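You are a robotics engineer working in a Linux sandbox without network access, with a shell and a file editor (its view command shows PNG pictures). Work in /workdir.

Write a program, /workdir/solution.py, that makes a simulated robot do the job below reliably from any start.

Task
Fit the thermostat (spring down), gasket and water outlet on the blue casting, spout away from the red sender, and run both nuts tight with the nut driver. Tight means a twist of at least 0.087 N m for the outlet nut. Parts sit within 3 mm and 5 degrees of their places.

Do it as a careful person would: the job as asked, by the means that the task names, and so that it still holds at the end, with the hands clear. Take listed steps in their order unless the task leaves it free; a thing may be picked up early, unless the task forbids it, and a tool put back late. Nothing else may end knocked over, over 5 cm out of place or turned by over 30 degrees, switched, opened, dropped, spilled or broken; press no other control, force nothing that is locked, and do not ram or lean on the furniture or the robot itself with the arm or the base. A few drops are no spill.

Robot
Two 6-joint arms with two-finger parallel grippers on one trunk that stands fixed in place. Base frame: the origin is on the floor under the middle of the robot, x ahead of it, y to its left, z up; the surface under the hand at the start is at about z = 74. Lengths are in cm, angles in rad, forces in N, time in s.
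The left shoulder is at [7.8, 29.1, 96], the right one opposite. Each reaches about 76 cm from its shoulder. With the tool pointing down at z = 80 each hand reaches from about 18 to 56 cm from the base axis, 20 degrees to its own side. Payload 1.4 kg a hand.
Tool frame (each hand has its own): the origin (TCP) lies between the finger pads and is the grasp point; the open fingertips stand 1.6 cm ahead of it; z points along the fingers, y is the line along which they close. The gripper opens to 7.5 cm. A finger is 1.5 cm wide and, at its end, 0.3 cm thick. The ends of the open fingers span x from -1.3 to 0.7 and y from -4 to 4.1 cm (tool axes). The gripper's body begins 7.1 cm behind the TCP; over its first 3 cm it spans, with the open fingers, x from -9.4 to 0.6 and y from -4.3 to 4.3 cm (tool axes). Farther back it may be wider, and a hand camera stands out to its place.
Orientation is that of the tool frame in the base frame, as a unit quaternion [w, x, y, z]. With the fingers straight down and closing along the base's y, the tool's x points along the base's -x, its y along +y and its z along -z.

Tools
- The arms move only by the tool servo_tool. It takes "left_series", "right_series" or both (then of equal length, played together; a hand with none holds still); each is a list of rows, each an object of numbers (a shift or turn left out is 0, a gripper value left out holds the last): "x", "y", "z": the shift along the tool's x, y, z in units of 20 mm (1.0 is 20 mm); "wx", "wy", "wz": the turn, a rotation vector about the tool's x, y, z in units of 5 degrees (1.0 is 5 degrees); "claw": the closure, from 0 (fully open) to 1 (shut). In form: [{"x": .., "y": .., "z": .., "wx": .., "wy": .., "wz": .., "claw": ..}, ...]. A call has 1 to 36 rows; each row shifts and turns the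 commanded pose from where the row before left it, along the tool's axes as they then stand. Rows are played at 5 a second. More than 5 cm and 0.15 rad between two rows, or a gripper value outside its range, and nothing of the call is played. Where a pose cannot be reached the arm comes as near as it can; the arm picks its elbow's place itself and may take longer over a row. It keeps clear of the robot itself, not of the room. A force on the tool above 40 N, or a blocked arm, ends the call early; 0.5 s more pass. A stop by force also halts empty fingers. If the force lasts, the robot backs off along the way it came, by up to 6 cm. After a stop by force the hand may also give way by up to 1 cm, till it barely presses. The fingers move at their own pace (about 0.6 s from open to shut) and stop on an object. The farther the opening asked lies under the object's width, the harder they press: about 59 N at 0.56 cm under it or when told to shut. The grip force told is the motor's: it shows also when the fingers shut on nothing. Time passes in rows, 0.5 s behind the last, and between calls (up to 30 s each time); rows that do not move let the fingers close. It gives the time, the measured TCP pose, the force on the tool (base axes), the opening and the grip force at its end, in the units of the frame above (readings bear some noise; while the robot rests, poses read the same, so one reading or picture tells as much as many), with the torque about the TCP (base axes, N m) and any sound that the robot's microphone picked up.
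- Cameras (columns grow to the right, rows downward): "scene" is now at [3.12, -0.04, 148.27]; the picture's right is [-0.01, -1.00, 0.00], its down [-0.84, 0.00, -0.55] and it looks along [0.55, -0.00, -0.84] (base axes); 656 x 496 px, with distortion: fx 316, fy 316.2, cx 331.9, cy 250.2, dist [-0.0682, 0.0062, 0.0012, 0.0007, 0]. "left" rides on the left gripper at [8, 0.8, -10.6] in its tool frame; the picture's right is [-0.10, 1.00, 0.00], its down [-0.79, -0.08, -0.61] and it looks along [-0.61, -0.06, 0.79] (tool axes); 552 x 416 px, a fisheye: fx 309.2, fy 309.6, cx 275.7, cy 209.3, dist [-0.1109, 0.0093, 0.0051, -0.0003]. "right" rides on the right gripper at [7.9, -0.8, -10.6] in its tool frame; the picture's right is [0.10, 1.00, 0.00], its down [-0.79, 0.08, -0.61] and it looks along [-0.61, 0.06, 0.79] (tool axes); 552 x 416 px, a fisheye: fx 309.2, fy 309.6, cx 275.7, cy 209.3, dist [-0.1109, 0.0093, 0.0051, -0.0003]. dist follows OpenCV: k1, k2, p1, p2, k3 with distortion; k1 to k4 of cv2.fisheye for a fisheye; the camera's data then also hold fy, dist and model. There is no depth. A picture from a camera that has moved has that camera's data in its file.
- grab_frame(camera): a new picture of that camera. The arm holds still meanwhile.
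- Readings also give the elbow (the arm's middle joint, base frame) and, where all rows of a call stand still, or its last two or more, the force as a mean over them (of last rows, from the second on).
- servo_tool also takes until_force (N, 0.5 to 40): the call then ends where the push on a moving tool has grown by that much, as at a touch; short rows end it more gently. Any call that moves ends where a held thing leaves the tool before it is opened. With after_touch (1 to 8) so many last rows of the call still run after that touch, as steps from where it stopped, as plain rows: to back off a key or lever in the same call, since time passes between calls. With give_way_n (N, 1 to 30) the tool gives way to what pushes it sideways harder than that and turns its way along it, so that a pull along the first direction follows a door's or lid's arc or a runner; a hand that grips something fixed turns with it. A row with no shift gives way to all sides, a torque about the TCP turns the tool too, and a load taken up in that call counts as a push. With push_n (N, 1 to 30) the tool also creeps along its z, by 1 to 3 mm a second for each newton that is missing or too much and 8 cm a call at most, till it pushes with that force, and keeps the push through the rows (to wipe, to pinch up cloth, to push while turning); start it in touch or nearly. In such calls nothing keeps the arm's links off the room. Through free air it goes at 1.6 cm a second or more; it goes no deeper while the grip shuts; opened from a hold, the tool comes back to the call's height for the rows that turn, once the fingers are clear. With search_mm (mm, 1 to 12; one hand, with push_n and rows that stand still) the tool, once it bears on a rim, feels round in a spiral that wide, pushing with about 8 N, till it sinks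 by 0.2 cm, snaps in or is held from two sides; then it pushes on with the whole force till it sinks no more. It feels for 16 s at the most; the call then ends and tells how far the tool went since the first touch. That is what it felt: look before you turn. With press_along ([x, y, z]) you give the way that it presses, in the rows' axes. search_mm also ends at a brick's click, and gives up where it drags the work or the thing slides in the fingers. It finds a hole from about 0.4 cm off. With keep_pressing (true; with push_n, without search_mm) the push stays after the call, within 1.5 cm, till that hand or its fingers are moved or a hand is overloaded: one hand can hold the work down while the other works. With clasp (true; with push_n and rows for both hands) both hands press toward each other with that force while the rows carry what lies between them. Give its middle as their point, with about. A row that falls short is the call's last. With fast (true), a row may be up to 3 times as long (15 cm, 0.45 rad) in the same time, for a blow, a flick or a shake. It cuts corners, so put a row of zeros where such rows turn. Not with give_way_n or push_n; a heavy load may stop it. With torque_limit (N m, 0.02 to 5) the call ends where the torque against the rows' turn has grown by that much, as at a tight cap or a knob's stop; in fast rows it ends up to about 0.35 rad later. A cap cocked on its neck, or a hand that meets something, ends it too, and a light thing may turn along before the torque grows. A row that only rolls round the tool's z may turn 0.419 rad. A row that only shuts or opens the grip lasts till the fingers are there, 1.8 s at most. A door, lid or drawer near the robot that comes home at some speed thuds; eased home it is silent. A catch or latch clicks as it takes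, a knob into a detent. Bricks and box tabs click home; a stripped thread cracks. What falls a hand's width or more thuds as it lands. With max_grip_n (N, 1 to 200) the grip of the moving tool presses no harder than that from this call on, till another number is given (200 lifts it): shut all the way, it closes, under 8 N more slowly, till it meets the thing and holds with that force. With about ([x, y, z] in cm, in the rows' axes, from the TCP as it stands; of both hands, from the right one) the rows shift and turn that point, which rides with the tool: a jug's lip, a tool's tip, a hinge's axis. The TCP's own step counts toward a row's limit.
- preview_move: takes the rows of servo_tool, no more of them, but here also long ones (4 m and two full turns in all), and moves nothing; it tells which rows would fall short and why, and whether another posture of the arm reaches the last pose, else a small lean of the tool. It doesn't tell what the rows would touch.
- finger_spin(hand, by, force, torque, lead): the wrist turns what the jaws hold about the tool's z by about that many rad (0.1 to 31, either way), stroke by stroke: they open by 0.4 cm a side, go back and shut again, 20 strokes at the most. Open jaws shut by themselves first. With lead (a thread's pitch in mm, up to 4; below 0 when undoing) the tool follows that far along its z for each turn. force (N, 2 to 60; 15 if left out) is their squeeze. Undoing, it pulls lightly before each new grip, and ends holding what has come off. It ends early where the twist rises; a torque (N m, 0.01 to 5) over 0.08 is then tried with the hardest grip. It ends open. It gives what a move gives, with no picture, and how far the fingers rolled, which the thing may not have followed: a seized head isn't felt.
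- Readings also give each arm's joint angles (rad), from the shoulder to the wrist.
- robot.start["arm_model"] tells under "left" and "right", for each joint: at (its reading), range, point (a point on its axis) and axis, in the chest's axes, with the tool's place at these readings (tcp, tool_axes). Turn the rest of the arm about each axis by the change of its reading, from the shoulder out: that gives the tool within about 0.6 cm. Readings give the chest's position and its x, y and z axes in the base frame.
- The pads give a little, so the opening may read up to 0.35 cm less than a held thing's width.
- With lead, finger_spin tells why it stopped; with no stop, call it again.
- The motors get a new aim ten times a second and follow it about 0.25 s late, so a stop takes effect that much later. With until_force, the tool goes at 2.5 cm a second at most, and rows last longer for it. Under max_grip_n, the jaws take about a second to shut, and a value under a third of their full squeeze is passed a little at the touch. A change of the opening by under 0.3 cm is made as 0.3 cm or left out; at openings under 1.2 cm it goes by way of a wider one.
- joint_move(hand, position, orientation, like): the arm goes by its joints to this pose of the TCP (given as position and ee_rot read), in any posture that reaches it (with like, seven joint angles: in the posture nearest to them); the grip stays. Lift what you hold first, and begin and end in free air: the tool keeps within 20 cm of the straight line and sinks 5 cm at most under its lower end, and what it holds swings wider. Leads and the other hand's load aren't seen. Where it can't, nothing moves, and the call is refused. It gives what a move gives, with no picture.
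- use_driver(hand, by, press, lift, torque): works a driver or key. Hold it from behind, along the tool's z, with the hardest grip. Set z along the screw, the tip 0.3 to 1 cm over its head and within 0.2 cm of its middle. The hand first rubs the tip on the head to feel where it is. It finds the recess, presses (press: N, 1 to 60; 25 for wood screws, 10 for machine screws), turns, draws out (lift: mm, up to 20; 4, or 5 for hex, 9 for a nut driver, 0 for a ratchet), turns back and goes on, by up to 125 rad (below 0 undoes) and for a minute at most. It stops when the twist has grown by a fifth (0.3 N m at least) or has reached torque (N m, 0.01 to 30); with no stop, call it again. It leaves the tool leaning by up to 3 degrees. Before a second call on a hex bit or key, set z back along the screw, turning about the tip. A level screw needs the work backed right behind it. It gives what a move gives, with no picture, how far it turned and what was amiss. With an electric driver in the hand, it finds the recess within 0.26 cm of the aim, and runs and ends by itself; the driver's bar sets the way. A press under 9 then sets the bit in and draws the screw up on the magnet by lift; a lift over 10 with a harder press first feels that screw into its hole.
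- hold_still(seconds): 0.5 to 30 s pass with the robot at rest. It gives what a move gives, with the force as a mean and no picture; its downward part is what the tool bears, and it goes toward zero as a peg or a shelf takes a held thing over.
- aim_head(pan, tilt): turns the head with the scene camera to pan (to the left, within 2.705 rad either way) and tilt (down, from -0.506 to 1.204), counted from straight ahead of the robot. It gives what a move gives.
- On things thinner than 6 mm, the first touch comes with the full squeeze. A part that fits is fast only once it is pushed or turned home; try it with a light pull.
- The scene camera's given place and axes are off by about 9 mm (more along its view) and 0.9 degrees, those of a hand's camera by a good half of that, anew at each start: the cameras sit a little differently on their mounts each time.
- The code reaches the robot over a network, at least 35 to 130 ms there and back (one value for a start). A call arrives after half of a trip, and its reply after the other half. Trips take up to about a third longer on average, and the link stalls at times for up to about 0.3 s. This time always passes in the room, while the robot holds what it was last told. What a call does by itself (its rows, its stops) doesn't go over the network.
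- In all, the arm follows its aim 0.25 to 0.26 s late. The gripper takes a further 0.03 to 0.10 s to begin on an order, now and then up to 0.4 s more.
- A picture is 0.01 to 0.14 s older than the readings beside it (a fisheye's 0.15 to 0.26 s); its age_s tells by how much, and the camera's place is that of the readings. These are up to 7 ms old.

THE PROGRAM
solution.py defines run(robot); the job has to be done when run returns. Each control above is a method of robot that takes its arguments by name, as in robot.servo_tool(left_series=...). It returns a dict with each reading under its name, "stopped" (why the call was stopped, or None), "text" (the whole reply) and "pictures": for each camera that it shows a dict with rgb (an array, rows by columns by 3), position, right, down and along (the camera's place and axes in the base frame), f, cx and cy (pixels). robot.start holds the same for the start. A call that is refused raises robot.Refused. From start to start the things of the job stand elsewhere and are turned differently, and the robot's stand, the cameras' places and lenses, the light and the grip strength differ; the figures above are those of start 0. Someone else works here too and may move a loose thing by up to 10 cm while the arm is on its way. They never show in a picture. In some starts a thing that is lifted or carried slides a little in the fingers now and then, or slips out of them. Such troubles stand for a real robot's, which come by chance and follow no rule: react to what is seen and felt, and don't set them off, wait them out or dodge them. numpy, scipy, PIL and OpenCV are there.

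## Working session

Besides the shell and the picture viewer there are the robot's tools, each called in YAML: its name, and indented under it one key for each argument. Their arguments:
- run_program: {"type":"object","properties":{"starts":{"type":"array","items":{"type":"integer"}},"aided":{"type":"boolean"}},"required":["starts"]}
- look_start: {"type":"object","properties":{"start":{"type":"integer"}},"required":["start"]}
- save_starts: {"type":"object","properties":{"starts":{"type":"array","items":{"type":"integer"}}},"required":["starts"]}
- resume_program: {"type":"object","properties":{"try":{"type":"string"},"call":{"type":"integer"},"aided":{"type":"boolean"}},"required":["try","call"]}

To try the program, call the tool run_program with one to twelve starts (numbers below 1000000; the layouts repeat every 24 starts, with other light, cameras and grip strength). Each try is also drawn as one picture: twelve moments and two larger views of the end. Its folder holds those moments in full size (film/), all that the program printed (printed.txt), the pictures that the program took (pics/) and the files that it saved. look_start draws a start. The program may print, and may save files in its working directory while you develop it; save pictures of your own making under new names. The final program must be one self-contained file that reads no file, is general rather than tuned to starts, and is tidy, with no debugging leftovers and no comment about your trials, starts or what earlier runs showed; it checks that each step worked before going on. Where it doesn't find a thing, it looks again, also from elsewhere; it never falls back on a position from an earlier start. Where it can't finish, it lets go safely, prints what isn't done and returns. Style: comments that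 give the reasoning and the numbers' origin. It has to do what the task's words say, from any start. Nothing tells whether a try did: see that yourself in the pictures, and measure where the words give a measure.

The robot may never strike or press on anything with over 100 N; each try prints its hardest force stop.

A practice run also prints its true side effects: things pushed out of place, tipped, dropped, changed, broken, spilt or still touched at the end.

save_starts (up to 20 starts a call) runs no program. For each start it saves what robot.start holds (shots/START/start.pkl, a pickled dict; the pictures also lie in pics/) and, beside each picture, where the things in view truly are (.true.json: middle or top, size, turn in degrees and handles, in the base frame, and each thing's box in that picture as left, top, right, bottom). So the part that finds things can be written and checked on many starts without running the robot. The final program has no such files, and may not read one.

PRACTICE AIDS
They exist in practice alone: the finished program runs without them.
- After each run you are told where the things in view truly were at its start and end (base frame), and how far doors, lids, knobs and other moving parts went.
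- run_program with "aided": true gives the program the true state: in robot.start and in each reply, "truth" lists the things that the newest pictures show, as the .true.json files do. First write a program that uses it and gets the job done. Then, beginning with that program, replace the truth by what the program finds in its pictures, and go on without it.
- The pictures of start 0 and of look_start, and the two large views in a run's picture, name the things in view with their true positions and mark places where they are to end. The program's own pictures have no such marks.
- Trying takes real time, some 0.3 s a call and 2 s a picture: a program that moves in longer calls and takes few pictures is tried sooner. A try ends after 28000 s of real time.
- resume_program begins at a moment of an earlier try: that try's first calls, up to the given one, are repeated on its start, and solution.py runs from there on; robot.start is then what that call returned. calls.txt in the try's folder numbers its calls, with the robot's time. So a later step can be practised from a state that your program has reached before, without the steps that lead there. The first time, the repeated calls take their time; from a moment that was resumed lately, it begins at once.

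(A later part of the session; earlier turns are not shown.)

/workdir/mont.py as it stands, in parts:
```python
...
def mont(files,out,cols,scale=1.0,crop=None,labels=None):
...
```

View /workdir/runs/052_start105/film.png

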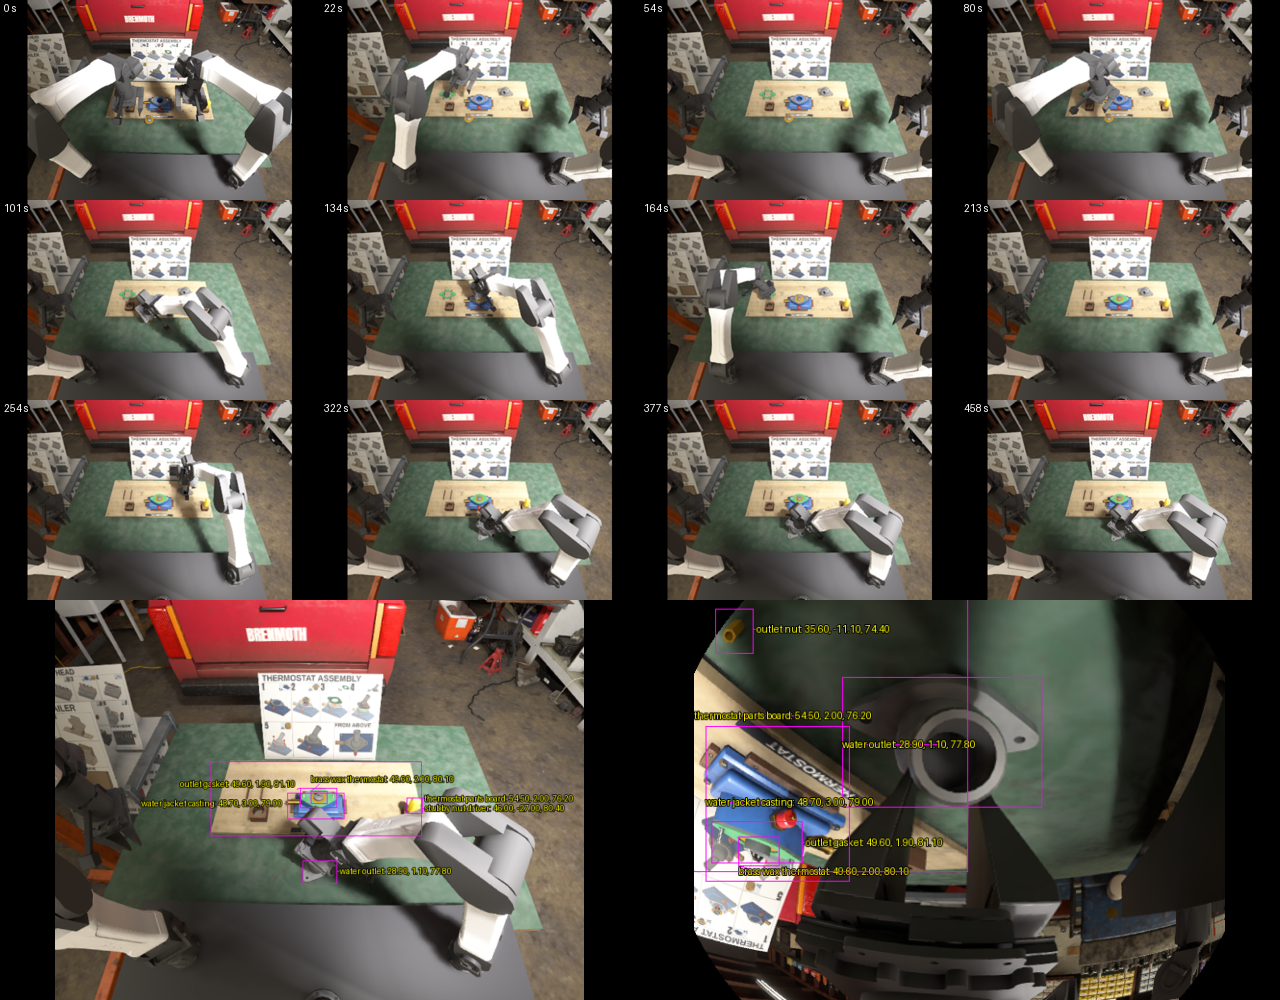

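View /workdir/runs/052_start109/film.png

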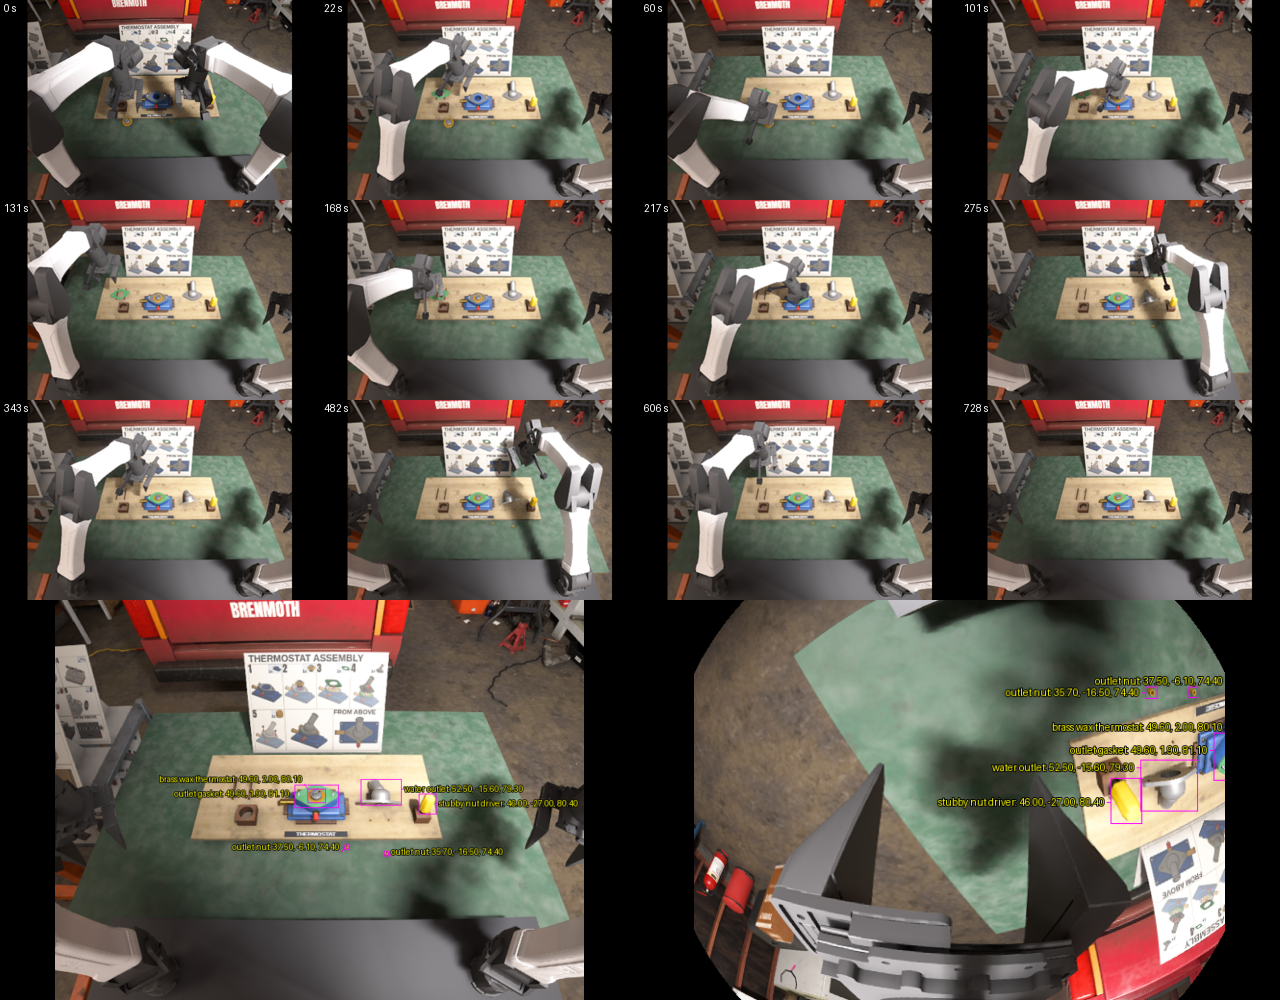

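```bash
cd /workdir; ls runs/052_start105 runs/052_start105/pics | head -100 | tr '\n' ' '; cat mont.py; cat dev.py
```

```text
runs/052_start105: calls.txt film film.png pics printed.txt solution.py  runs/052_start105/pics: 000_left.json 000_left.png 000_right.json 000_right.png 000_scene.json 000_scene.png 005_scene.json 005_scene.png 008_left.json 008_left.png 010_left.json 010_left.png 013_left.json 013_left.png 017_right.json 017_right.png 020_right.json 020_right.png 022_right.json 022_right.png 026_left.json 026_left.png 029_left.json 029_left.png 043_left.json 043_left.png 045_left.json 045_left.png 050_right.json 050_right.png 052_right.json 052_right.png 062_right.json 062_right.png 065_right.json 065_right.png 067_right.json 067_right.png 072_right.json 072_right.png 078_right.json 078_right.png 083_right.json 083_right.png 087_left.json 087_left.png 089_left.json 089_left.png 098_left.json 098_left.png 101_left.json 101_left.png 103_left.json 103_left.png 109_left.json 109_left.png 116_left.json 116_left.png 120_right.json 120_right.png 122_right.json 122_right.png 138_right.json 138_right.png 140_right.json 140_right.png 143_right.json 143_right.png 145_right.json 145_right.png 160_right.json 160_right.png 162_right.json 162_right.png 165_right.json 165_right.png 167_right.json 167_right.png 181_right.json 181_right.png 187_right.json 187_right.png 192_right.json 192_right.png 198_right.json 198_right.png 203_right.json 203_right.png 209_right.json 209_right.png 214_right.json import cv2,numpy as np,sys
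def mont(files,out,cols,scale=1.0,crop=None,labels=None):
    ims=[]
    for i,f in enumerate(files):
        im=cv2.imread(f) if isinstance(f,str) else f
        if crop: im=im[crop[1]:crop[3],crop[0]:crop[2]]
        im=cv2.resize(im,None,fx=scale,fy=scale,interpolation=cv2.INTER_CUBIC if scale>1 else cv2.INTER_AREA)
        l=labels[i] if labels else (f.split('/')[-1][:-4] if isinstance(f,str) else str(i))
        cv2.putText(im,str(l),(3,14),cv2.FONT_HERSHEY_SIMPLEX,0.5,(0,0,0),3);cv2.putText(im,str(l),(3,14),cv2.FONT_HERSHEY_SIMPLEX,0.5,(255,255,255),1)
        ims.append(im)
    H=max(i.shape[0] for i in ims);W=max(i.shape[1] for i in ims)
    rows=(len(ims)+cols-1)//cols
    M=np.zeros((rows*H,cols*W,3),np.uint8)
    for i,im in enumerate(ims): M[i//cols*H:i//cols*H+im.shape[0],i%cols*W:i%cols*W+im.shape[1]]=im
    cv2.imwrite(out,M)
if __name__=='__main__':
    mont(sys.argv[4:],sys.argv[1],int(sys.argv[2]),float(sys.argv[3]))
import glob,pickle,sys,time,json,os
for f in sorted(glob.glob('/workdir/src/[0-8]*.py')): exec(compile(open(f).read(),f,'exec'))
from mont import mont
np.set_printoptions(precision=3,suppress=True,linewidth=170)
def rd(r,h):
    q=r[h+'_ee_rot']; return frame(r[h+'_position'],Rotation.from_quat([q[1],q[2],q[3],q[0]]).as_matrix())
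def paint_on(v,items,sc=2,crop=None,gam=0.8,flip=True,others=None):
    im=(255*(v.rgb[...,::-1]/255.)**gam).astype(np.uint8)
    im=cv2.resize(im,None,fx=sc,fy=sc,interpolation=cv2.INTER_CUBIC)
    for shape,t in items:
        e=v.edges_of(shape,t,others)
        if not len(e): continue
        uv,n=v.normals(e,t); o,s=v.steps(uv,n,e[:,16],2); ok=(s*np.exp(-.5*(o/.7)**2)).max(1)>0.3
        for u,k in zip(uv,ok): cv2.circle(im,tuple(int(a) for a in ((u+.5)*sc-.5)*8),int(8*max(.6,sc/4)),(0,255,0) if k else (0,0,255),-1,cv2.LINE_AA,3)
    if crop is not None:
        c,r=crop; c=(np.array(c)*sc).astype(int); r=int(r*sc); im=cv2.copyMakeBorder(im,r,r,r,r,0); c=np.clip(c,0,np.array(im.shape[1::-1])-2*r); im=im[c[1]:c[1]+2*r,c[0]:c[0]+2*r]
    return im[::-1,::-1].copy() if flip and v.fisheye else im
exec(compile(open('/workdir/devtools.py').read(),'devtools','exec'))
def true_poses(truth,origin):
    out=[]
    for t in truth:
        c=np.array(t['centre'])-origin; yaw=(t['yaw']+90)*DEG; n=t['name']
        if 'wax' in n: out.append(('thermostat',frame(c+[0,0,.7]),t['tilt']))
        elif n=='water outlet': out.append(('outlet',frame(c-[0,0,3.7])@turn(Z,yaw)@shift(-1.15,0,0),t['tilt']))
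        elif n=='outlet nut': out.append(('nut',frame(c)@turn(Z,yaw),t['tilt']))
        elif 'gasket' in n: out.append(('gasket',frame(c-[0,0,.1])@turn(Z,yaw),t['tilt']))
        elif 'driver' in n: out.append(('nut driver',frame(c-[0,0,4.9])@turn(Z,yaw),t['tilt']))
    return out
def surveys(pat='runs/023_*'):
    for d in sorted(glob.glob(pat),key=lambda s:int(s.split('start')[1])):
        if os.path.exists(d+'/survey.pkl'):
            b,vs,tr,o=undump(d+'/survey.pkl')
            for v in vs: v.rgb=v.rgb.astype(np.float32)
            th={}
            for t in tr:
                for k in t: th[k['name'],tuple(k['centre'])]=k
            yield d.split('start')[1],b,vs,true_poses(th.values(),o)
def pic_of(run,call):
    calls=[int(l.split()[0]) for l in open(run+'/calls.txt') if 'grab_frame' in l]
    files=[f for f in sorted(glob.glob(run+'/pics/*.png'),key=lambda s:int(os.path.basename(s).split('_')[0])) if '/000_' not in f]
    f=files[calls.index(call)]; d=json.load(open(f[:-3]+'json')); d['rgb']=cv2.imread(f)[...,::-1].copy()
    return f.split('_')[-1][:-4],d
class Fake:
    calls=0
    def __init__(s,run): s.run=run
    def grab_frame(s,camera):
        side,d=pic_of(s.run,s.calls); assert side==camera; return {'pictures':{side:d}}
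def relook(job,run,call,opening=None):
    fake=Fake(run); fake.calls=call; side,_=pic_of(run,call); h=job.hands[side=='right']; h.robot=fake
    if opening is not None: h.opening=opening
    return h,job.look(h)
```

```bash
cd /workdir && python3 - <<'E'
from mont import *
import glob
fs=[f'runs/052_start105/pics/{n}_right.png' for n in (120,122,138,140,143,145,160,162,165,167,181,187)]
mont([cv2.imread(f)[::-1,::-1].copy() for f in fs],'v/a.png',4,0.72,labels=[f[-13:-10] for f in fs])
E
sed -n '112,190p' runs/052_start105/calls.txt | awk '{printf "%s:%s:%s ", $1,$2,substr($4,1,5)}'; echo; ls runs/052_start109/pics/*.png | sed 's/.*\///; s/.png//' | tr '\n' ' '
```

```text
112:242.6:grab_ 113:246.7:servo 114:246.8:grab_ 115:253.9:servo 116:254.0:grab_ 117:258.2:servo 118:258.3:grab_ 119:260.4:servo 120:261.5:servo 121:262.5:servo 122:263.6:servo 123:264.6:servo 124:266.5:servo 125:268.9:servo 126:269.8:joint 127:270.6:joint 128:271.5:joint 129:273.3:servo 130:275.8:servo 131:278.3:servo 132:278.4:grab_ 133:282.1:servo 134:282.2:grab_ 135:288.5:servo 136:288.6:grab_ 137:292.1:servo 138:292.2:grab_ 139:294.3:servo 140:295.4:servo 141:296.4:servo 142:297.4:servo 143:298.5:servo 144:300.4:servo 145:302.5:servo 146:303.3:joint 147:304.1:joint 148:305.0:joint 149:307.2:servo 150:312.3:servo 151:312.4:grab_ 152:316.7:joint 153:317.6:joint 154:319.8:servo 155:321.5:servo 156:321.6:grab_ 157:325.5:joint 158:326.3:joint 159:328.6:servo 160:330.2:servo 161:330.4:grab_ 162:333.8:joint 163:334.7:joint 164:336.9:servo 165:338.6:servo 166:338.7:grab_ 167:342.9:joint 168:343.8:joint 169:346.0:servo 170:347.6:servo 171:347.8:grab_ 172:352.1:joint 173:352.9:joint 174:355.2:servo 175:356.8:servo 176:356.9:grab_ 177:361.4:joint 178:362.3:joint 179:364.5:servo 180:366.2:servo 181:366.4:grab_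 182:372.2:servo 183:372.3:grab_ 184:376.8:joint 185:377.7:joint 186:380.1:servo 187:381.8:servo 188:381.9:grab_ 189:386.7:joint 190:387.6:joint 
000_left 000_right 000_scene 005_scene 008_left 010_left 013_left 017_right 020_right 022_right 026_left 029_left 039_left 041_left 044_left 049_left 055_left 060_left 063_left 065_left 079_left 081_left 084_left 086_left 102_left 105_left 107_left 110_left 117_left 119_left 121_left 127_left 134_left 138_right 140_right 143_right 145_right 147_right 149_right 152_right 154_right 160_right 162_right 164_right 166_right 170_left 173_right 176_right 178_right 183_right 186_right 188_right 190_right 194_left 197_right 199_right 201_right 207_right 209_right 211_right 213_right 217_left 220_right 222_right 226_left 228_left 233_left 236_left 238_left 241_right 243_right 249_right 251_right 253_right 255_right 261_right 263_right 265_right 267_right 270_left 274_right 276_right 278_right 280_right 282_right 286_left 291_left 294_right 298_left 301_right 304_left 306_left 312_left 314_left 316_left 319_right 322_left 326_right 328_right 330_right 332_right 334_right 336_right 338_right 342_left 347_left 349_left 351_left 354_right 358_left 360_left 362_left 
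```

View /workdir/v/a.png

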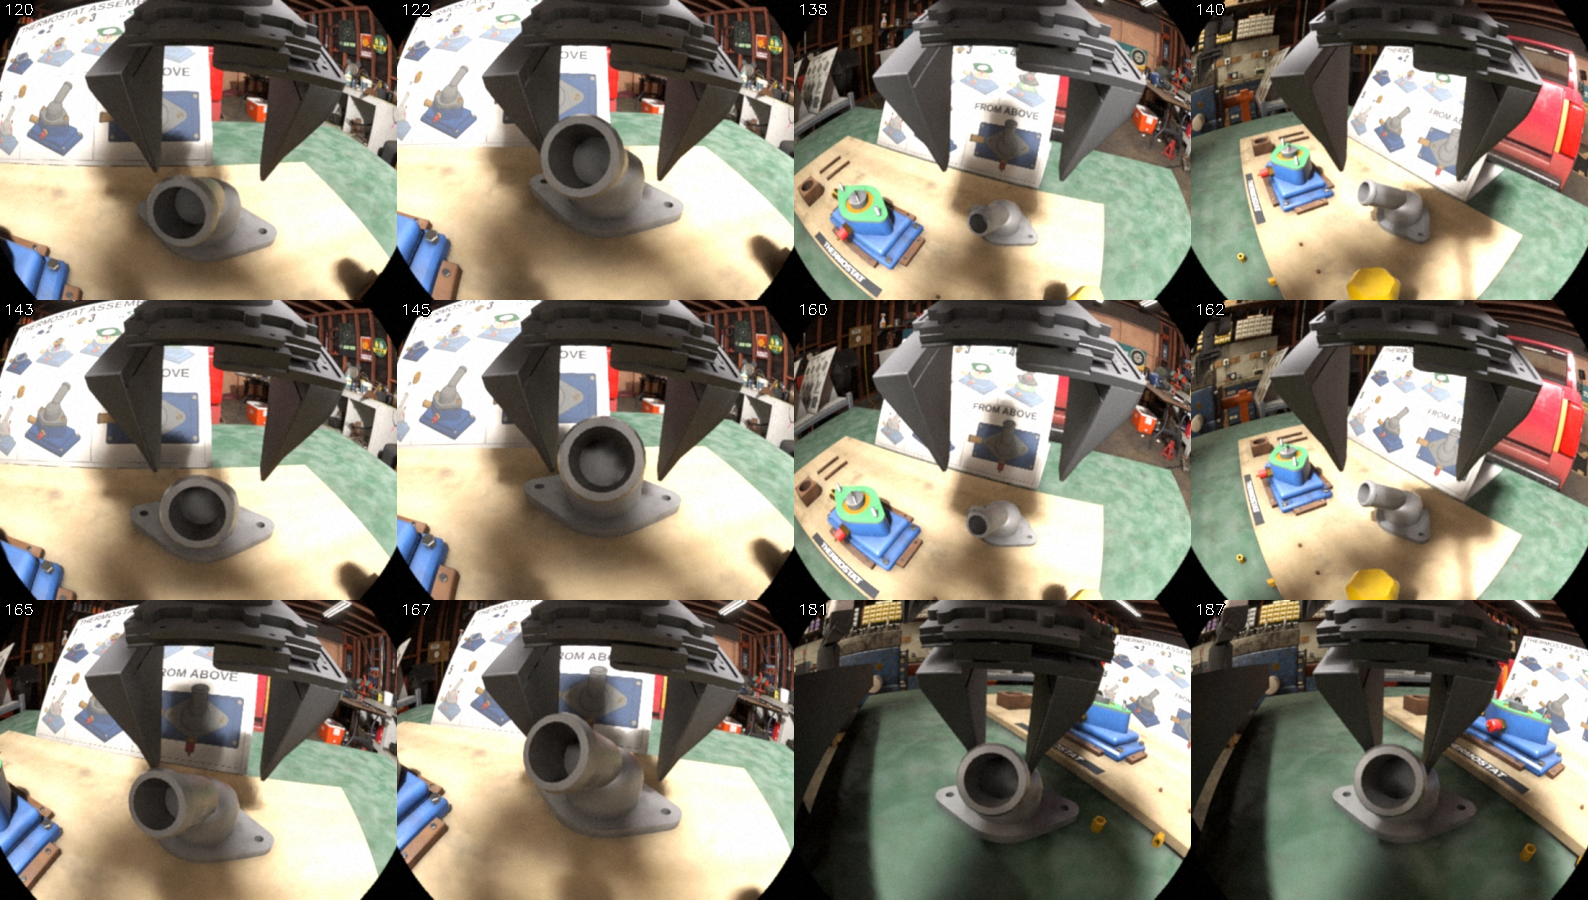

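```bash
cd /workdir && wc -l src/*.py && cat src/55_things.py src/70_handling.py
```

```text
     7 src/00_head.py
   154 src/10_geometry.py
   437 src/20_vision.py
   136 src/30_models.py
    65 src/40_estimate.py
   221 src/50_hand.py
   160 src/55_things.py
   222 src/60_bench.py
   269 src/70_handling.py
   310 src/80_job.py
    17 src/90_run.py
  1998 total


# ---------------------------------------------------------------- loose things

def degrees(*args):
    return np.arange(*args) * DEG


def spun(t, step):
    return np.array([t @ turn(Z, a) for a in degrees(0, 360, step)])


def spread_out(poses, balls):
    return np.einsum('nij,bj->nbi', poses[:, :3, :3], balls[:, :3]) + poses[:, None, :3, 3]


def pinches(point, depth, headings, leans):
    return [pinch(point, heading, lean, depth) for heading in headings for lean in leans]


def over_board(point):
    """How far inside the board's edge a point is."""
    return min(15 - abs(point[0] - 5), 34 - abs(point[1]))


def spread(pose, across, up, tilt, spin):
    """A covariance in a thing's own frame, from spreads along and about the board's axes."""
    rot = np.kron(np.eye(2), pose[:3, :3])
    return rot.T @ np.diag(np.square([across, across, up, tilt, tilt, spin])) @ rot


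class Thing:
    """A loose thing: how it looks, how it can lie and how it can be held.

    middle, size: the middle and about the least width of its patch of paint
    rests: the ways it can lie, as (tilt, the direction in its own frame that it has fallen to, headings to try)
    twins: turns in its own frame that leave it the same
    width, room: the jaws' opening on it, and how much more to come in; squeeze: their force
    weight: in N, from how far the arm sags with it"""

    def __init__(self, name, shape, paint, middle, size, rests, twins, width, room, squeeze, weight=0.0):
        self.name, self.shape, self.paint, self.middle, self.size = name, shape, paint, np.array(middle, float), size
        self.twins, self.width, self.open, self.squeeze = np.array(twins), width, width + room, squeeze
        self.weight, self.loosened = weight, width + 0.5      # the least opening that lets it go
        self.in_hand = shape
        self.corners = np.vstack([solid[3] for solid in shape.solids])
        self.rests = [self.laid(turn(Z, a * DEG) @ turn(Y, tilt * DEG) @ turn(Z, -towards * DEG))
                      for tilt, towards, headings in rests for a in headings]
        ways = (np.array(self.rests)[:, None] @ self.twins).reshape(-1, 4, 4)
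        self.ways = ways[np.unique(ways[:, 2, :3].round(2) + 0.0, axis=0, return_index=True)[1]]      # whatever the heading
        few = self.corners[np.unique(np.round(self.corners / 0.7), axis=0, return_index=True)[1]]
        self.balls = np.c_[few, np.zeros(len(few))]
        self.grasps, self.penalty = np.zeros((0, 4, 4)), np.zeros(0)
        self.used = []                          # the grasps tried so far
        self.pose = self.goal = self.slack = self.home = None
        self.last = shift(-8, 0, 0)             # where it was last known to be
        self.fitted = self.turned = self.tight = False

    def belongs(self, goal, *slack):
        """Its place in the end, and how far from that it may seem to be: across, up, in tilt and in spin (degrees)."""
        self.goal, self.slack = goal, np.array(slack)
        return self

    def in_place(self):
        if self.pose is None:
            return False
        off = inv(self.goal) @ self.like(self.pose, self.goal)
        return ([np.hypot(*off[:2, 3]), off[2, 3], tilt_of(off) / DEG, abs(yaw_of(off)) / DEG] < self.slack).all()

    def laid(self, pose):
        return raised(pose, -apply(pose, self.corners)[:, 2].min())

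    def allow(self, grasps, penalty=0.0):
        """Add grasps (tool poses in its own frame), save those in which the open hand would be inside it."""
        grasps, balls = np.array(grasps), hand_balls(self.open)
        grasps = grasps[(self.shape.clearance(spread_out(grasps, balls)) - balls[:, 3]).min(1) > 0]
        self.grasps = np.concatenate([self.grasps, grasps])
        self.penalty = np.r_[self.penalty, np.full(len(grasps), penalty)]
        return self

    def like(self, pose, other):
        """Of the poses that look the same as this one, the nearest to another."""
        twins = pose @ self.twins
        return twins[np.einsum('nij,ij->n', twins[:, :3, :3], other[:3, :3]).argmax()]

    def guesses(self, view, masked, scenery):
        """Resting poses, with scores, on the patches of its paint that are not masked."""
        found = []
        middles = np.array([apply(rest, self.middle) for rest in self.rests])
        for uv in view.patches(self.paint, self.size, masked):
            for level, height in ((a, b) for a in LEVELS for b in set(middles[:, 2].round(2))):
                place = view.on_level(uv, level + height)[0]
                room = scenery.clearance(np.vstack([ring(0.5 * self.size, level - 0.1, 8), (level + 0.3) * Z]) + place * [1, 1, 0])
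                borne, free = level == TABLE or room[:-1].min() < 0, room[-1] > 0 or over_board(place) < 0.5 * self.size
                if borne and free:
                    found += [sweep(self.shape, frame(place - middle) @ rest, view, self.paint, 0.7 * self.size)
                              for rest, middle in zip(self.rests, middles) if middle[2].round(2) == height]
        return found


# The heights of all that a thing can lie on: table, board, cleats, the casting's two ledges, blocks, face and flange.
LEVELS = (TABLE, BOARD_TOP, -4.9, -4.35, -3.0, -2.6, 0, GASKET_THICK + FLANGE_THICK)
MAKESHIFT = 3.0      # the penalty of a grasp that only serves to lay a thing down better
FALLEN = 2.0         # and of one that only serves to stand the driver in its holder


def make_nut_thing(side):
    nut = Thing('nut', NUT, BRASS, [0, 0, 0], 0.5, [(0, 0, (0, 20, 40)), (90, 90, range(0, 180, 30))],
                [*spun(np.eye(4), 60), *spun(turn(X, np.pi), 60)], 1.0, 1.1, 30)
    # Next to the board's edge there is only room for fingers that are set back or come at an angle to the flats;
    # the closing pads then turn the nut square.
    for askew in (0, -20, 20):
        for back in (0, 0.3, 0.55):
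            grasps = [g for a in degrees(askew, 360 + askew, 60)
                      for g in pinches(apply(turn(Z, a), [-back, 0, 0]), 0.3, [a], degrees(0, 41, 8))]
            nut.allow(grasps, MAKESHIFT if back > 0.4 else 2 * back + 0.03 * abs(askew))
    # A nut on its side is taken across its corners, if need be only by its nearer end.
    lying = turn(Y, np.pi / 2) @ turn(Z, -np.pi / 2)
    for back, steepest in ((0, 40), (0.3, 40), (0.55, 32), (0.7, 16), (0.85, 16)):
        nut.allow([twin @ inv(lying) @ g for twin in nut.twins
                   for g in pinches([-back, 0, 0], 0.4, [0], degrees(-16, steepest + 1, 8))], MAKESHIFT + 3 * back)
    return nut.belongs(shift(0, side * STUD_Y, NUT_STARTED), 0.2, 0.3, 12, 180)


def make_things():
    same, every = np.eye(4), range(0, 360, 20)
    thermostat = Thing('thermostat', THERMOSTAT, BRASS, [0, 0, 0], 2.0, [(0, 0, [0]), (56, 0, every), (146, 0, every)],
                       spun(same, 15), 3.1, 1.6, 40, 0.7)
    thermostat.allow(pinches([0, 0, 0.72], 0.45, degrees(0, 360, 15), degrees(-45, 61, 7.5)))
    thermostat.belongs(shift(0, 0, SEAT), 0.2, 0.13, 2.5, 180)
    # The gasket is taken by its wall, between the rails that hold it 0.8 cm above the board. Its thin edge sinks into
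    # the pads, and a hard squeeze near their tips would push it out of them.
    gasket = Thing('gasket', GASKET, GREEN, [0, 0, 0], 3.0, [(0, 0, range(0, 180, 15))], spun(same, 180), 1.35, 1.0, 22)
    for a in np.r_[degrees(-20, 21, 10), degrees(160, 201, 10)]:
        gasket.allow(pinches(apply(turn(Z, a), [3.02, 0, 0.08]), 0.62, [a - 90 * DEG, a + 90 * DEG], degrees(0, 51, 7.5)))
    # One that has fallen is taken wherever its wall is free. Off a bare top it only comes on the very fingertips,
    # best on their whole width, and is then laid back on its rails.
    for depth, leans, penalty in ((0.62, degrees(-10, 41, 10), 1.0), (0.1, [0], MAKESHIFT), (0.1, degrees(30, 61, 10), MAKESHIFT + 0.7)):
        for a in np.r_[degrees(-45, 46, 15), degrees(135, 226, 15)]:
            gasket.allow(pinches(apply(turn(Z, a), [3.05, 0, 0.08]), depth, [a - 90 * DEG, a + 90 * DEG], leans), penalty)
    gasket.belongs(same, 0.25, 0.22, 3.5, 4).home = shift(6.5, 22, -4.7)
    outlet = Thing('outlet', OUTLET, GREY, [0.8, 0, 2.0], 3.6, [(0, 0, range(0, 360, 15))], [same], 5.2, 1.6, 200, 1.6)
    outlet.allow(pinches([0, 0, 2.0], 0.95, degrees(0, 360, 10), degrees(0, 61, 7.5)))
    outlet.belongs(shift(0, 0, GASKET_THICK), 0.25, 0.25, 3, 4)
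    driver = Thing('nut driver', DRIVER, BRASS, [0, 0, 7.0], 2.4, [(0, 0, [0]), (90, 90, every)], spun(same, 60), 2.85, 2.3, 200, 1.2)
    driver.allow(pinches([0, 0, 7.4], 2.0, degrees(0, 360, 60), degrees(10, 66, 5)))
    # A fallen driver is taken across its handle. Only with the hand leaning well towards the socket can it be stood up.
    lying = turn(Y, np.pi / 2) @ turn(Z, -np.pi / 2)
    for headings, leans, penalty in (([0], degrees(-30, -19, 5), FALLEN), ([0, np.pi], degrees(0, 41, 10), MAKESHIFT)):
        driver.allow([twin @ inv(lying) @ g for twin in driver.twins for g in pinches([7, 0, 0], 1.1, headings, leans)], penalty)
    # Next to the casting or far away it takes what there is: either end of the handle, askew, or leaning sideways.
    for along, askew, (roll, depth) in product((5.6, 7, 8.6), (0, -22, 22), ((0, 0.9), (-15, 0.6), (15, 0.6), (30, 0.3), (-30, 0.3))):
        grasps = [shift(along, 0, 0) @ turn(X, roll * DEG) @ g
                  for g in pinches([0, 0, 0], depth, degrees(askew, 360 + askew, 180), degrees(-15, 61, 15))]
        driver.allow([twin @ inv(lying) @ g for twin in driver.twins for g in grasps],
                     MAKESHIFT + 0.5 + 0.3 * abs(along - 6.5) + 0.03 * (abs(askew) + abs(roll)))
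    # From close by, the handle's glossy rim mirrors the room rather than showing its paint.
    driver.loosened, driver.in_hand = driver.open, make_driver(ANY)
    driver.home = driver.belongs(frame([*HOLDER[:2], BOARD_TOP]), 0.4, 0.6, 8, 180).goal
    return [thermostat, gasket, outlet, driver, make_nut_thing(1), make_nut_thing(-1)]


# ---------------------------------------------------------------- taking things and putting them down

HOVER = 3.5


class Handling(Bench):

    def free_place(self, thing):
        if thing is self.gasket:      # it is hard to pinch off a bare top
            return thing.home
        reach = np.linalg.norm(thing.corners[:, :2], axis=1).max()
        obstacles = self.all_but(thing)
        places = []
        for x, y in box(np.arange(-22, 15, 2), np.arange(-28, 29, 2), [0])[:, :2]:
            level = BOARD_TOP if over_board((x, y)) > 0 else TABLE
            if abs(over_board((x, y))) > max(reach + 0.5, 3):
                around = np.vstack([ring(r, level + 0.7, 12) for r in np.linspace(0, reach + 2, 5)]) + [x, y, 0]
                if obstacles.clearance(around).min() > 0.65:
                    places.append(np.array([x, y, level]))
        # The hands turn farthest in front of the casting.
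        places.sort(key=lambda p: np.linalg.norm(p[:2] - [-16, 0.4 * thing.pose[1, 3]]))
        if not places:
            raise Failed(f'there is no free place for the {thing.name}')
        return frame(places[0])

    def stops(self, thing):
        """Poses in which a thing can be left to be taken anew, and what each costs at least."""
        lying = thing.ways[(thing.ways[:, 2, :3] @ thing.pose[2, :3]).argmax()]
        poses = [(turn(Z, a) @ lying, np.inf) for a in degrees(0, 360, 15)]
        if thing in self.nuts and abs(thing.pose[2, 2]) < 0.9:
            # Let go with a tilt of up to 30 degrees, a nut falls on its face; it would take 48 to fall back.
            poses += [(thing.laid(turn(Z, a) @ turn(X, tilt)), 1 + 2 * tilt ** 2)
                      for a in degrees(0, 360, 15) for tilt in degrees(-30, 31, 15)]
        return self.free_place(thing) @ np.array([[p] for p, _ in poses]), np.array([c for _, c in poses])

    def plan(self, thing, goals, extra=0.0):
        """The best hand, grasp and place to carry a thing to, and whether that is a goal or just a stop on the way.

        Each goal is a series of poses that must all be had; `extra` adds a cost for each hand and grasp."""
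        obstacles = self.all_but(thing) + self.room
        poses = thing.pose @ thing.grasps
        # At a lean of about 25 degrees the camera sees most and the wedge of the fingers is still clear of things.
        lean = np.arccos(-thing.grasps[:, 2, 2]) * np.sign(-thing.grasps[:, 2, 0] + 1e-9)
        style = thing.penalty + np.where(thing.penalty < MAKESHIFT, (lean - 0.45) ** 2, 0)
        # What has failed once tends to fail again, so another grasp gets the next turn.
        worn = sum(0.3 * (abs(thing.grasps - g).max((1, 2)) < 0.01) for g in thing.used)
        taking = style + worn + [self.costs(hand, poses, thing.open, obstacles) for hand in self.hands]
        for cost, hand in zip(taking, self.hands):
            # A hand that is there already needn't look again.
            cost -= 0.3 * np.array([np.isfinite(c) and self.is_over(hand, p) for c, p in zip(cost, poses)])

        def leaving(places, wanted):
            cost = np.full((2, len(places), len(poses)), np.inf)
            for i, hand in enumerate(self.hands):
                tools = places[:, :, None] @ thing.grasps[wanted[i]]
                cost[i][:, wanted[i]] = self.costs(hand, tools, thing.loosened, obstacles).max(1)
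            return cost

        fit_for_goal = np.where(thing.penalty < MAKESHIFT, extra, np.inf) + np.zeros((2, 1))
        places, cost = goals, leaving(goals, np.isfinite(taking + fit_for_goal)) + fit_for_goal[:, None]
        if np.isinf((taking[:, None] + cost).min()):
            onward = leaving(goals, np.isfinite(fit_for_goal)).min(1) + fit_for_goal
            places, to_go = self.stops(thing)
            there = leaving(places, (taking < taking.min() + 1.5) | (thing.penalty <= MAKESHIFT))
            # Work back from the goals: each round allows one more stop.
            for _ in range(3):
                to_go = np.minimum(to_go, 1 + (there + style + onward[:, None]).min((0, 2)))
                cost = there + to_go[:, None]
                onward = np.minimum(onward, cost.min(1))
        total = taking[:, None] + cost
        if np.isinf(total.min()):
            thing.pose = None      # it may have been seen wrongly
            raise Failed(f'the {thing.name} can\'t be reached as it lies')
        hand, place, grasp = np.unravel_index(total.argmin(), total.shape)
        return self.hands[hand], thing.grasps[grasp], places[place, 0], places is goals

    def is_over(self, hand, pose):
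        distance, angle = gap(hand.pose, raised(pose, HOVER))
        return distance < 1.5 and angle < 0.3

    def best_place(self, hand, places, extra=0.0):
        """Of several series of poses for the thing held, the first pose of the easiest; None if none can be had."""
        thing = hand.held
        cost = self.costs(hand, places @ inv(hand.grip), thing.loosened, self.all_but(thing) + self.room).max(1) + extra
        return places[cost.argmin(), 0] if np.isfinite(cost.min()) else None

    def take(self, thing, goals, extra=0.0):
        """Get a thing into a hand that can bring it to one of the goals; returns that hand and goal."""
        seen = False
        for _ in range(14):
            hand = self.holder(thing)
            if hand:
                goal = self.best_place(hand, goals)
                if goal is not None:
                    return hand, goal
                self.put_aside(hand)
            if thing.pose is None:
                self.find(thing)
                seen = False
            hand, grasp, place, final = self.plan(thing, goals, extra)
            if not (seen and self.is_over(hand, thing.pose @ grasp)):
                self.go(hand, raised(thing.pose @ grasp, HOVER), thing.open)
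                seen = self.spot(thing, [self.look(hand)])
                continue
            seen = False
            if not self.pick(hand, thing, grasp):
                continue
            if not final:
                self.set_down(hand, place)
            elif (np.array(gap(inv(hand.grip), grasp)) < [0.5, 0.2]).all():
                return hand, place
        raise Failed(f'the {thing.name} could not be taken')

    def pick(self, hand, thing, grasp):
        """From above a thing: close in, look again, grip and lift. Says whether it is in the hand."""
        hand.line(raised(thing.pose @ grasp, 1.0), opening=thing.open)
        view = self.look(hand)
        fit = locate(thing.shape, thing.pose, [view], spread(thing.pose, 0.12, 0.02, 0.005, 0.05), self.all_but(thing), draws=3)
        if fit.merit < 0.5:
            hand.rise(HOVER - 1)
            return False
        thing.pose = fit.pose
        thing.used.append(grasp)
        self.close_on(hand, thing, grasp)
        if thing is self.driver and tilt_of(thing.pose) < 0.3:
            self.find_flats(hand, grasp)
        # The pads give by up to 0.35 cm.
        if not -0.45 < hand.opening - thing.width < 0.3:
            hand.jaws(thing.open)
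            hand.rise(HOVER)
            return False
        # Closing has centred it between the pads, and turned the driver's length or a nut's flats along them.
        hand.held, hand.grasp, hand.grip = thing, grasp, inv(hand.pose) @ thing.pose
        hand.grip[1, 3] = inv(grasp)[1, 3]
        if thing is self.driver:
            axis = hand.grip[:3, 2]
            hand.grip = turn(np.cross(axis, unit(axis * [1, 0, 1]))) @ hand.grip
            hand.grip[1, 3] = 0
        if thing in self.nuts and abs(thing.pose[2, 2]) > 0.9:
            hand.grip = hand.grip @ turn(Z, wrap(np.arctan2(-hand.grip[1, 0], hand.grip[1, 1]), np.pi / 3))
        thing.fitted = False
        thing.last = hand.load
        # A nut that has dropped onto its stud may have caught there.
        self.lift(hand, 0.3 if thing in self.nuts and thing.in_place() else 4.5)
        self.see_held(hand, 0.1)
        return True

    def close_on(self, hand, thing, grasp):
        hand.line(thing.pose @ grasp, 3)
        hand.settle(thing.pose @ grasp)
        on_tips = thing is self.gasket and apply(grasp, [0.72, 0, 1.6])[2] > -0.2
        if on_tips:
            # The fingertips press on the top with about 8 N, and more than a light squeeze would push it off them.
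            hand.line(raised(thing.pose @ grasp, -0.9), 2)
        hand.jaws(0, 7 if on_tips else thing.squeeze)

    def find_flats(self, hand, grasp):
        """The driver's handle doesn't turn square between the pads, and its turn is hard to see. But the opening tells
        it: 2.65 cm on the flats and 3.06 across the corners. A second grip tells which way."""
        driver, seen, spins = self.driver, self.driver.pose, degrees(-30, 31, 1)
        misfit, spin = 0.0, 0.0
        for _ in range(3):
            if not 2.73 < hand.opening < 3.2:
                return
            misfit += (3.06 * np.cos(30 * DEG - abs(wrap(spins - spin, 60 * DEG))) - hand.opening) ** 2
            spin = spins[misfit.argmin()]
            hand.jaws(driver.open)
            driver.pose = seen @ turn(Z, spin)
            self.close_on(hand, driver, grasp)

    def lift(self, hand, height):
        """Raise the thing held. A socket binds under the least twist or lean and would take the casting along,
        so the driver is first drawn up with a light pull and a wobble."""
        start = hand.load
        if hand.held is self.driver and tilt_of(start) < 0.3:
            for n in range(4):
                here = raised(start, (hand.load - start)[2, 3])
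                leans = [turn([np.cos(0.9 * k), np.sin(0.9 * k), 0], (1.5 + 0.5 * n) * DEG) for k in range(16)]
                hand.guide(*[(raised(here, 0.04 * k) @ lean @ turn(Z, (2 + n) * DEG * (-1) ** (k // 2)), 3 * Z, 1)
                             for k, lean in enumerate(leans)])
                if hand.load[2, 3] > start[2, 3] + 1.0:
                    break
            else:
                raise Failed('the nut driver is stuck')
        hand.rise(height - (hand.load - start)[2, 3])

    def see_held(self, hand, doubt=0.03):
        """Look at the thing in the hand, which may have slid; returns its pose."""
        thing, view = hand.held, self.look(hand)
        if self.lost(hand):
            raise Failed(f'the {thing.name} is not in the hand')
        others, believed = self.all_but(thing), hand.load

        def seek(pose, spreads, draws):
            grip = inv(hand.pose) @ pose
            rates = np.stack([unscrew(inv(grip) @ screw(1e-4 * d) @ grip) * 1e4 for d in np.eye(6)], 1)
            return locate(thing.in_hand, pose, [view], rates @ covariance(spreads) @ rates.T, others, draws=draws)

        # Between the pads it can shift along the tool's x and z and turn about its y, by up to 2 cm and 25 degrees.
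        # Among many fits some look good by chance, so the farther a slide, the clearer it has to show.
        fits = [(seek(believed, [doubt] * 3 + [doubt / 3] * 3, 2), 0), (seek(believed, [0.3, 0.05, 0.3, 0.02, 0.15, 0.02], 6), 0.1)]
        if fits[1][0].merit < 0.78:
            far = min(1.2, 0.5 * thing.size)
            steps = np.linspace(-far, far, 25)
            shifts = box(steps, [0], steps) @ hand.pose[:3, :3].T
            slid = sorted((search_edges(thing.in_hand, raised(hand.pose @ turn(Y, pivot) @ hand.grip, -sunk), view, shifts, others)
                           for pivot in degrees(-32, 33, 4) for sunk in (0, far)), key=lambda found: -found[0])
            fits += [(seek(pose, [0.15, 0.05, 0.15, 0.02, 0.04, 0.02], 0), 0.2) for _, pose in slid[:6]]
        fit = max(fits, key=lambda pair: pair[0].merit - pair[1])[0]
        if fit.share < 0.4:
            raise Failed(f'the {thing.name} can\'t be made out in the hand')
        hand.grip, thing.last = inv(hand.pose) @ fit.pose, fit.pose
        if (np.array(gap(believed, fit.pose)) > [0.8, 0.25]).any():
            raise Failed(f'the {thing.name} has slid in the fingers')
        return fit.pose

    def lost(self, hand):
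        """Whether the jaws have shut on nothing; what they held is then to be looked for below them."""
        if hand.held and hand.opening < 0.5 * hand.held.width:
            hand.held.last, hand.held.pose, hand.held = hand.load, None, None
            return True
        return False

    def bring(self, hand, goal, height):
        """Carry the thing held to `height` above a goal, and correct its place by eye."""
        if gap(hand.load, raised(goal, height))[0] > 3.5:
            self.go(hand, raised(goal, height + 2) @ inv(hand.grip))
            self.see_held(hand, 0.05)
        for _ in range(3):
            hand.line(raised(goal, height) @ inv(hand.grip), 3)
            believed = hand.load
            if gap(self.see_held(hand), believed)[0] < 0.2:
                break
        hand.settle(raised(goal, height) @ inv(hand.grip), tries=2)

    def rub(self, hand, pose, radius, force):
        """Press the thing held on and lead it round a spiral, out and back, so that it finds its place."""
        radii = radius * np.interp(np.arange(28), [0, 12, 19, 27], [0.3, 1, 1, 0])
        spiral = [shift(r * np.cos(a), r * np.sin(a), 0) @ pose for r, a in zip(radii, degrees(0, 28 * 45, 45))]
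        hand.guide((pose, 0 * Z, 3 + int(4 * gap(hand.load, pose)[0])), (pose, -force * Z, 3), *[(p, -force * Z, 1) for p in spiral])

    def let_go(self, hand, room, lift=4.0):
        """Stop pressing, open the jaws and draw them off upward."""
        hand.line(hand.pose)
        hand.held.pose, hand.held = hand.load, None
        hand.jaws(min(WIDEST, hand.opening + room))
        hand.rise(lift)

    def set_down(self, hand, place):
        thing = hand.held
        self.bring(hand, place, 1.0)
        hand.guide((place, 0 * Z, 6), (place, -2 * Z, 3))
        self.let_go(hand, thing.open - thing.width)
        thing.pose = frame(place[:3, 3], thing.pose[:3, :3])
        self.spot(thing, [self.look(hand)])

    def put_aside(self, hand):
        """Lay down a thing that can't get to its goal as it is held: as it would rest, or else tilted a little."""
        thing, free = hand.held, self.free_place(hand.held)
        ways = thing.ways[thing.ways[:, 2, :3] @ hand.load[2, :3] > -0.4]
        for tilt in degrees(0, 41, 20):
            poses = np.array([thing.laid(turn(Z, a) @ turn(axis, tilt) @ way)
                              for way in ways for axis in ring(1, 0, 6 if tilt else 1) for a in degrees(0, 360, 20)])
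            place = self.best_place(hand, free @ poses[:, None], 1 - poses[:, 2, :3] @ hand.load[2, :3])
            if place is not None:
                return self.set_down(hand, place)
        raise Failed(f'the {thing.name} can\'t be laid down')
```

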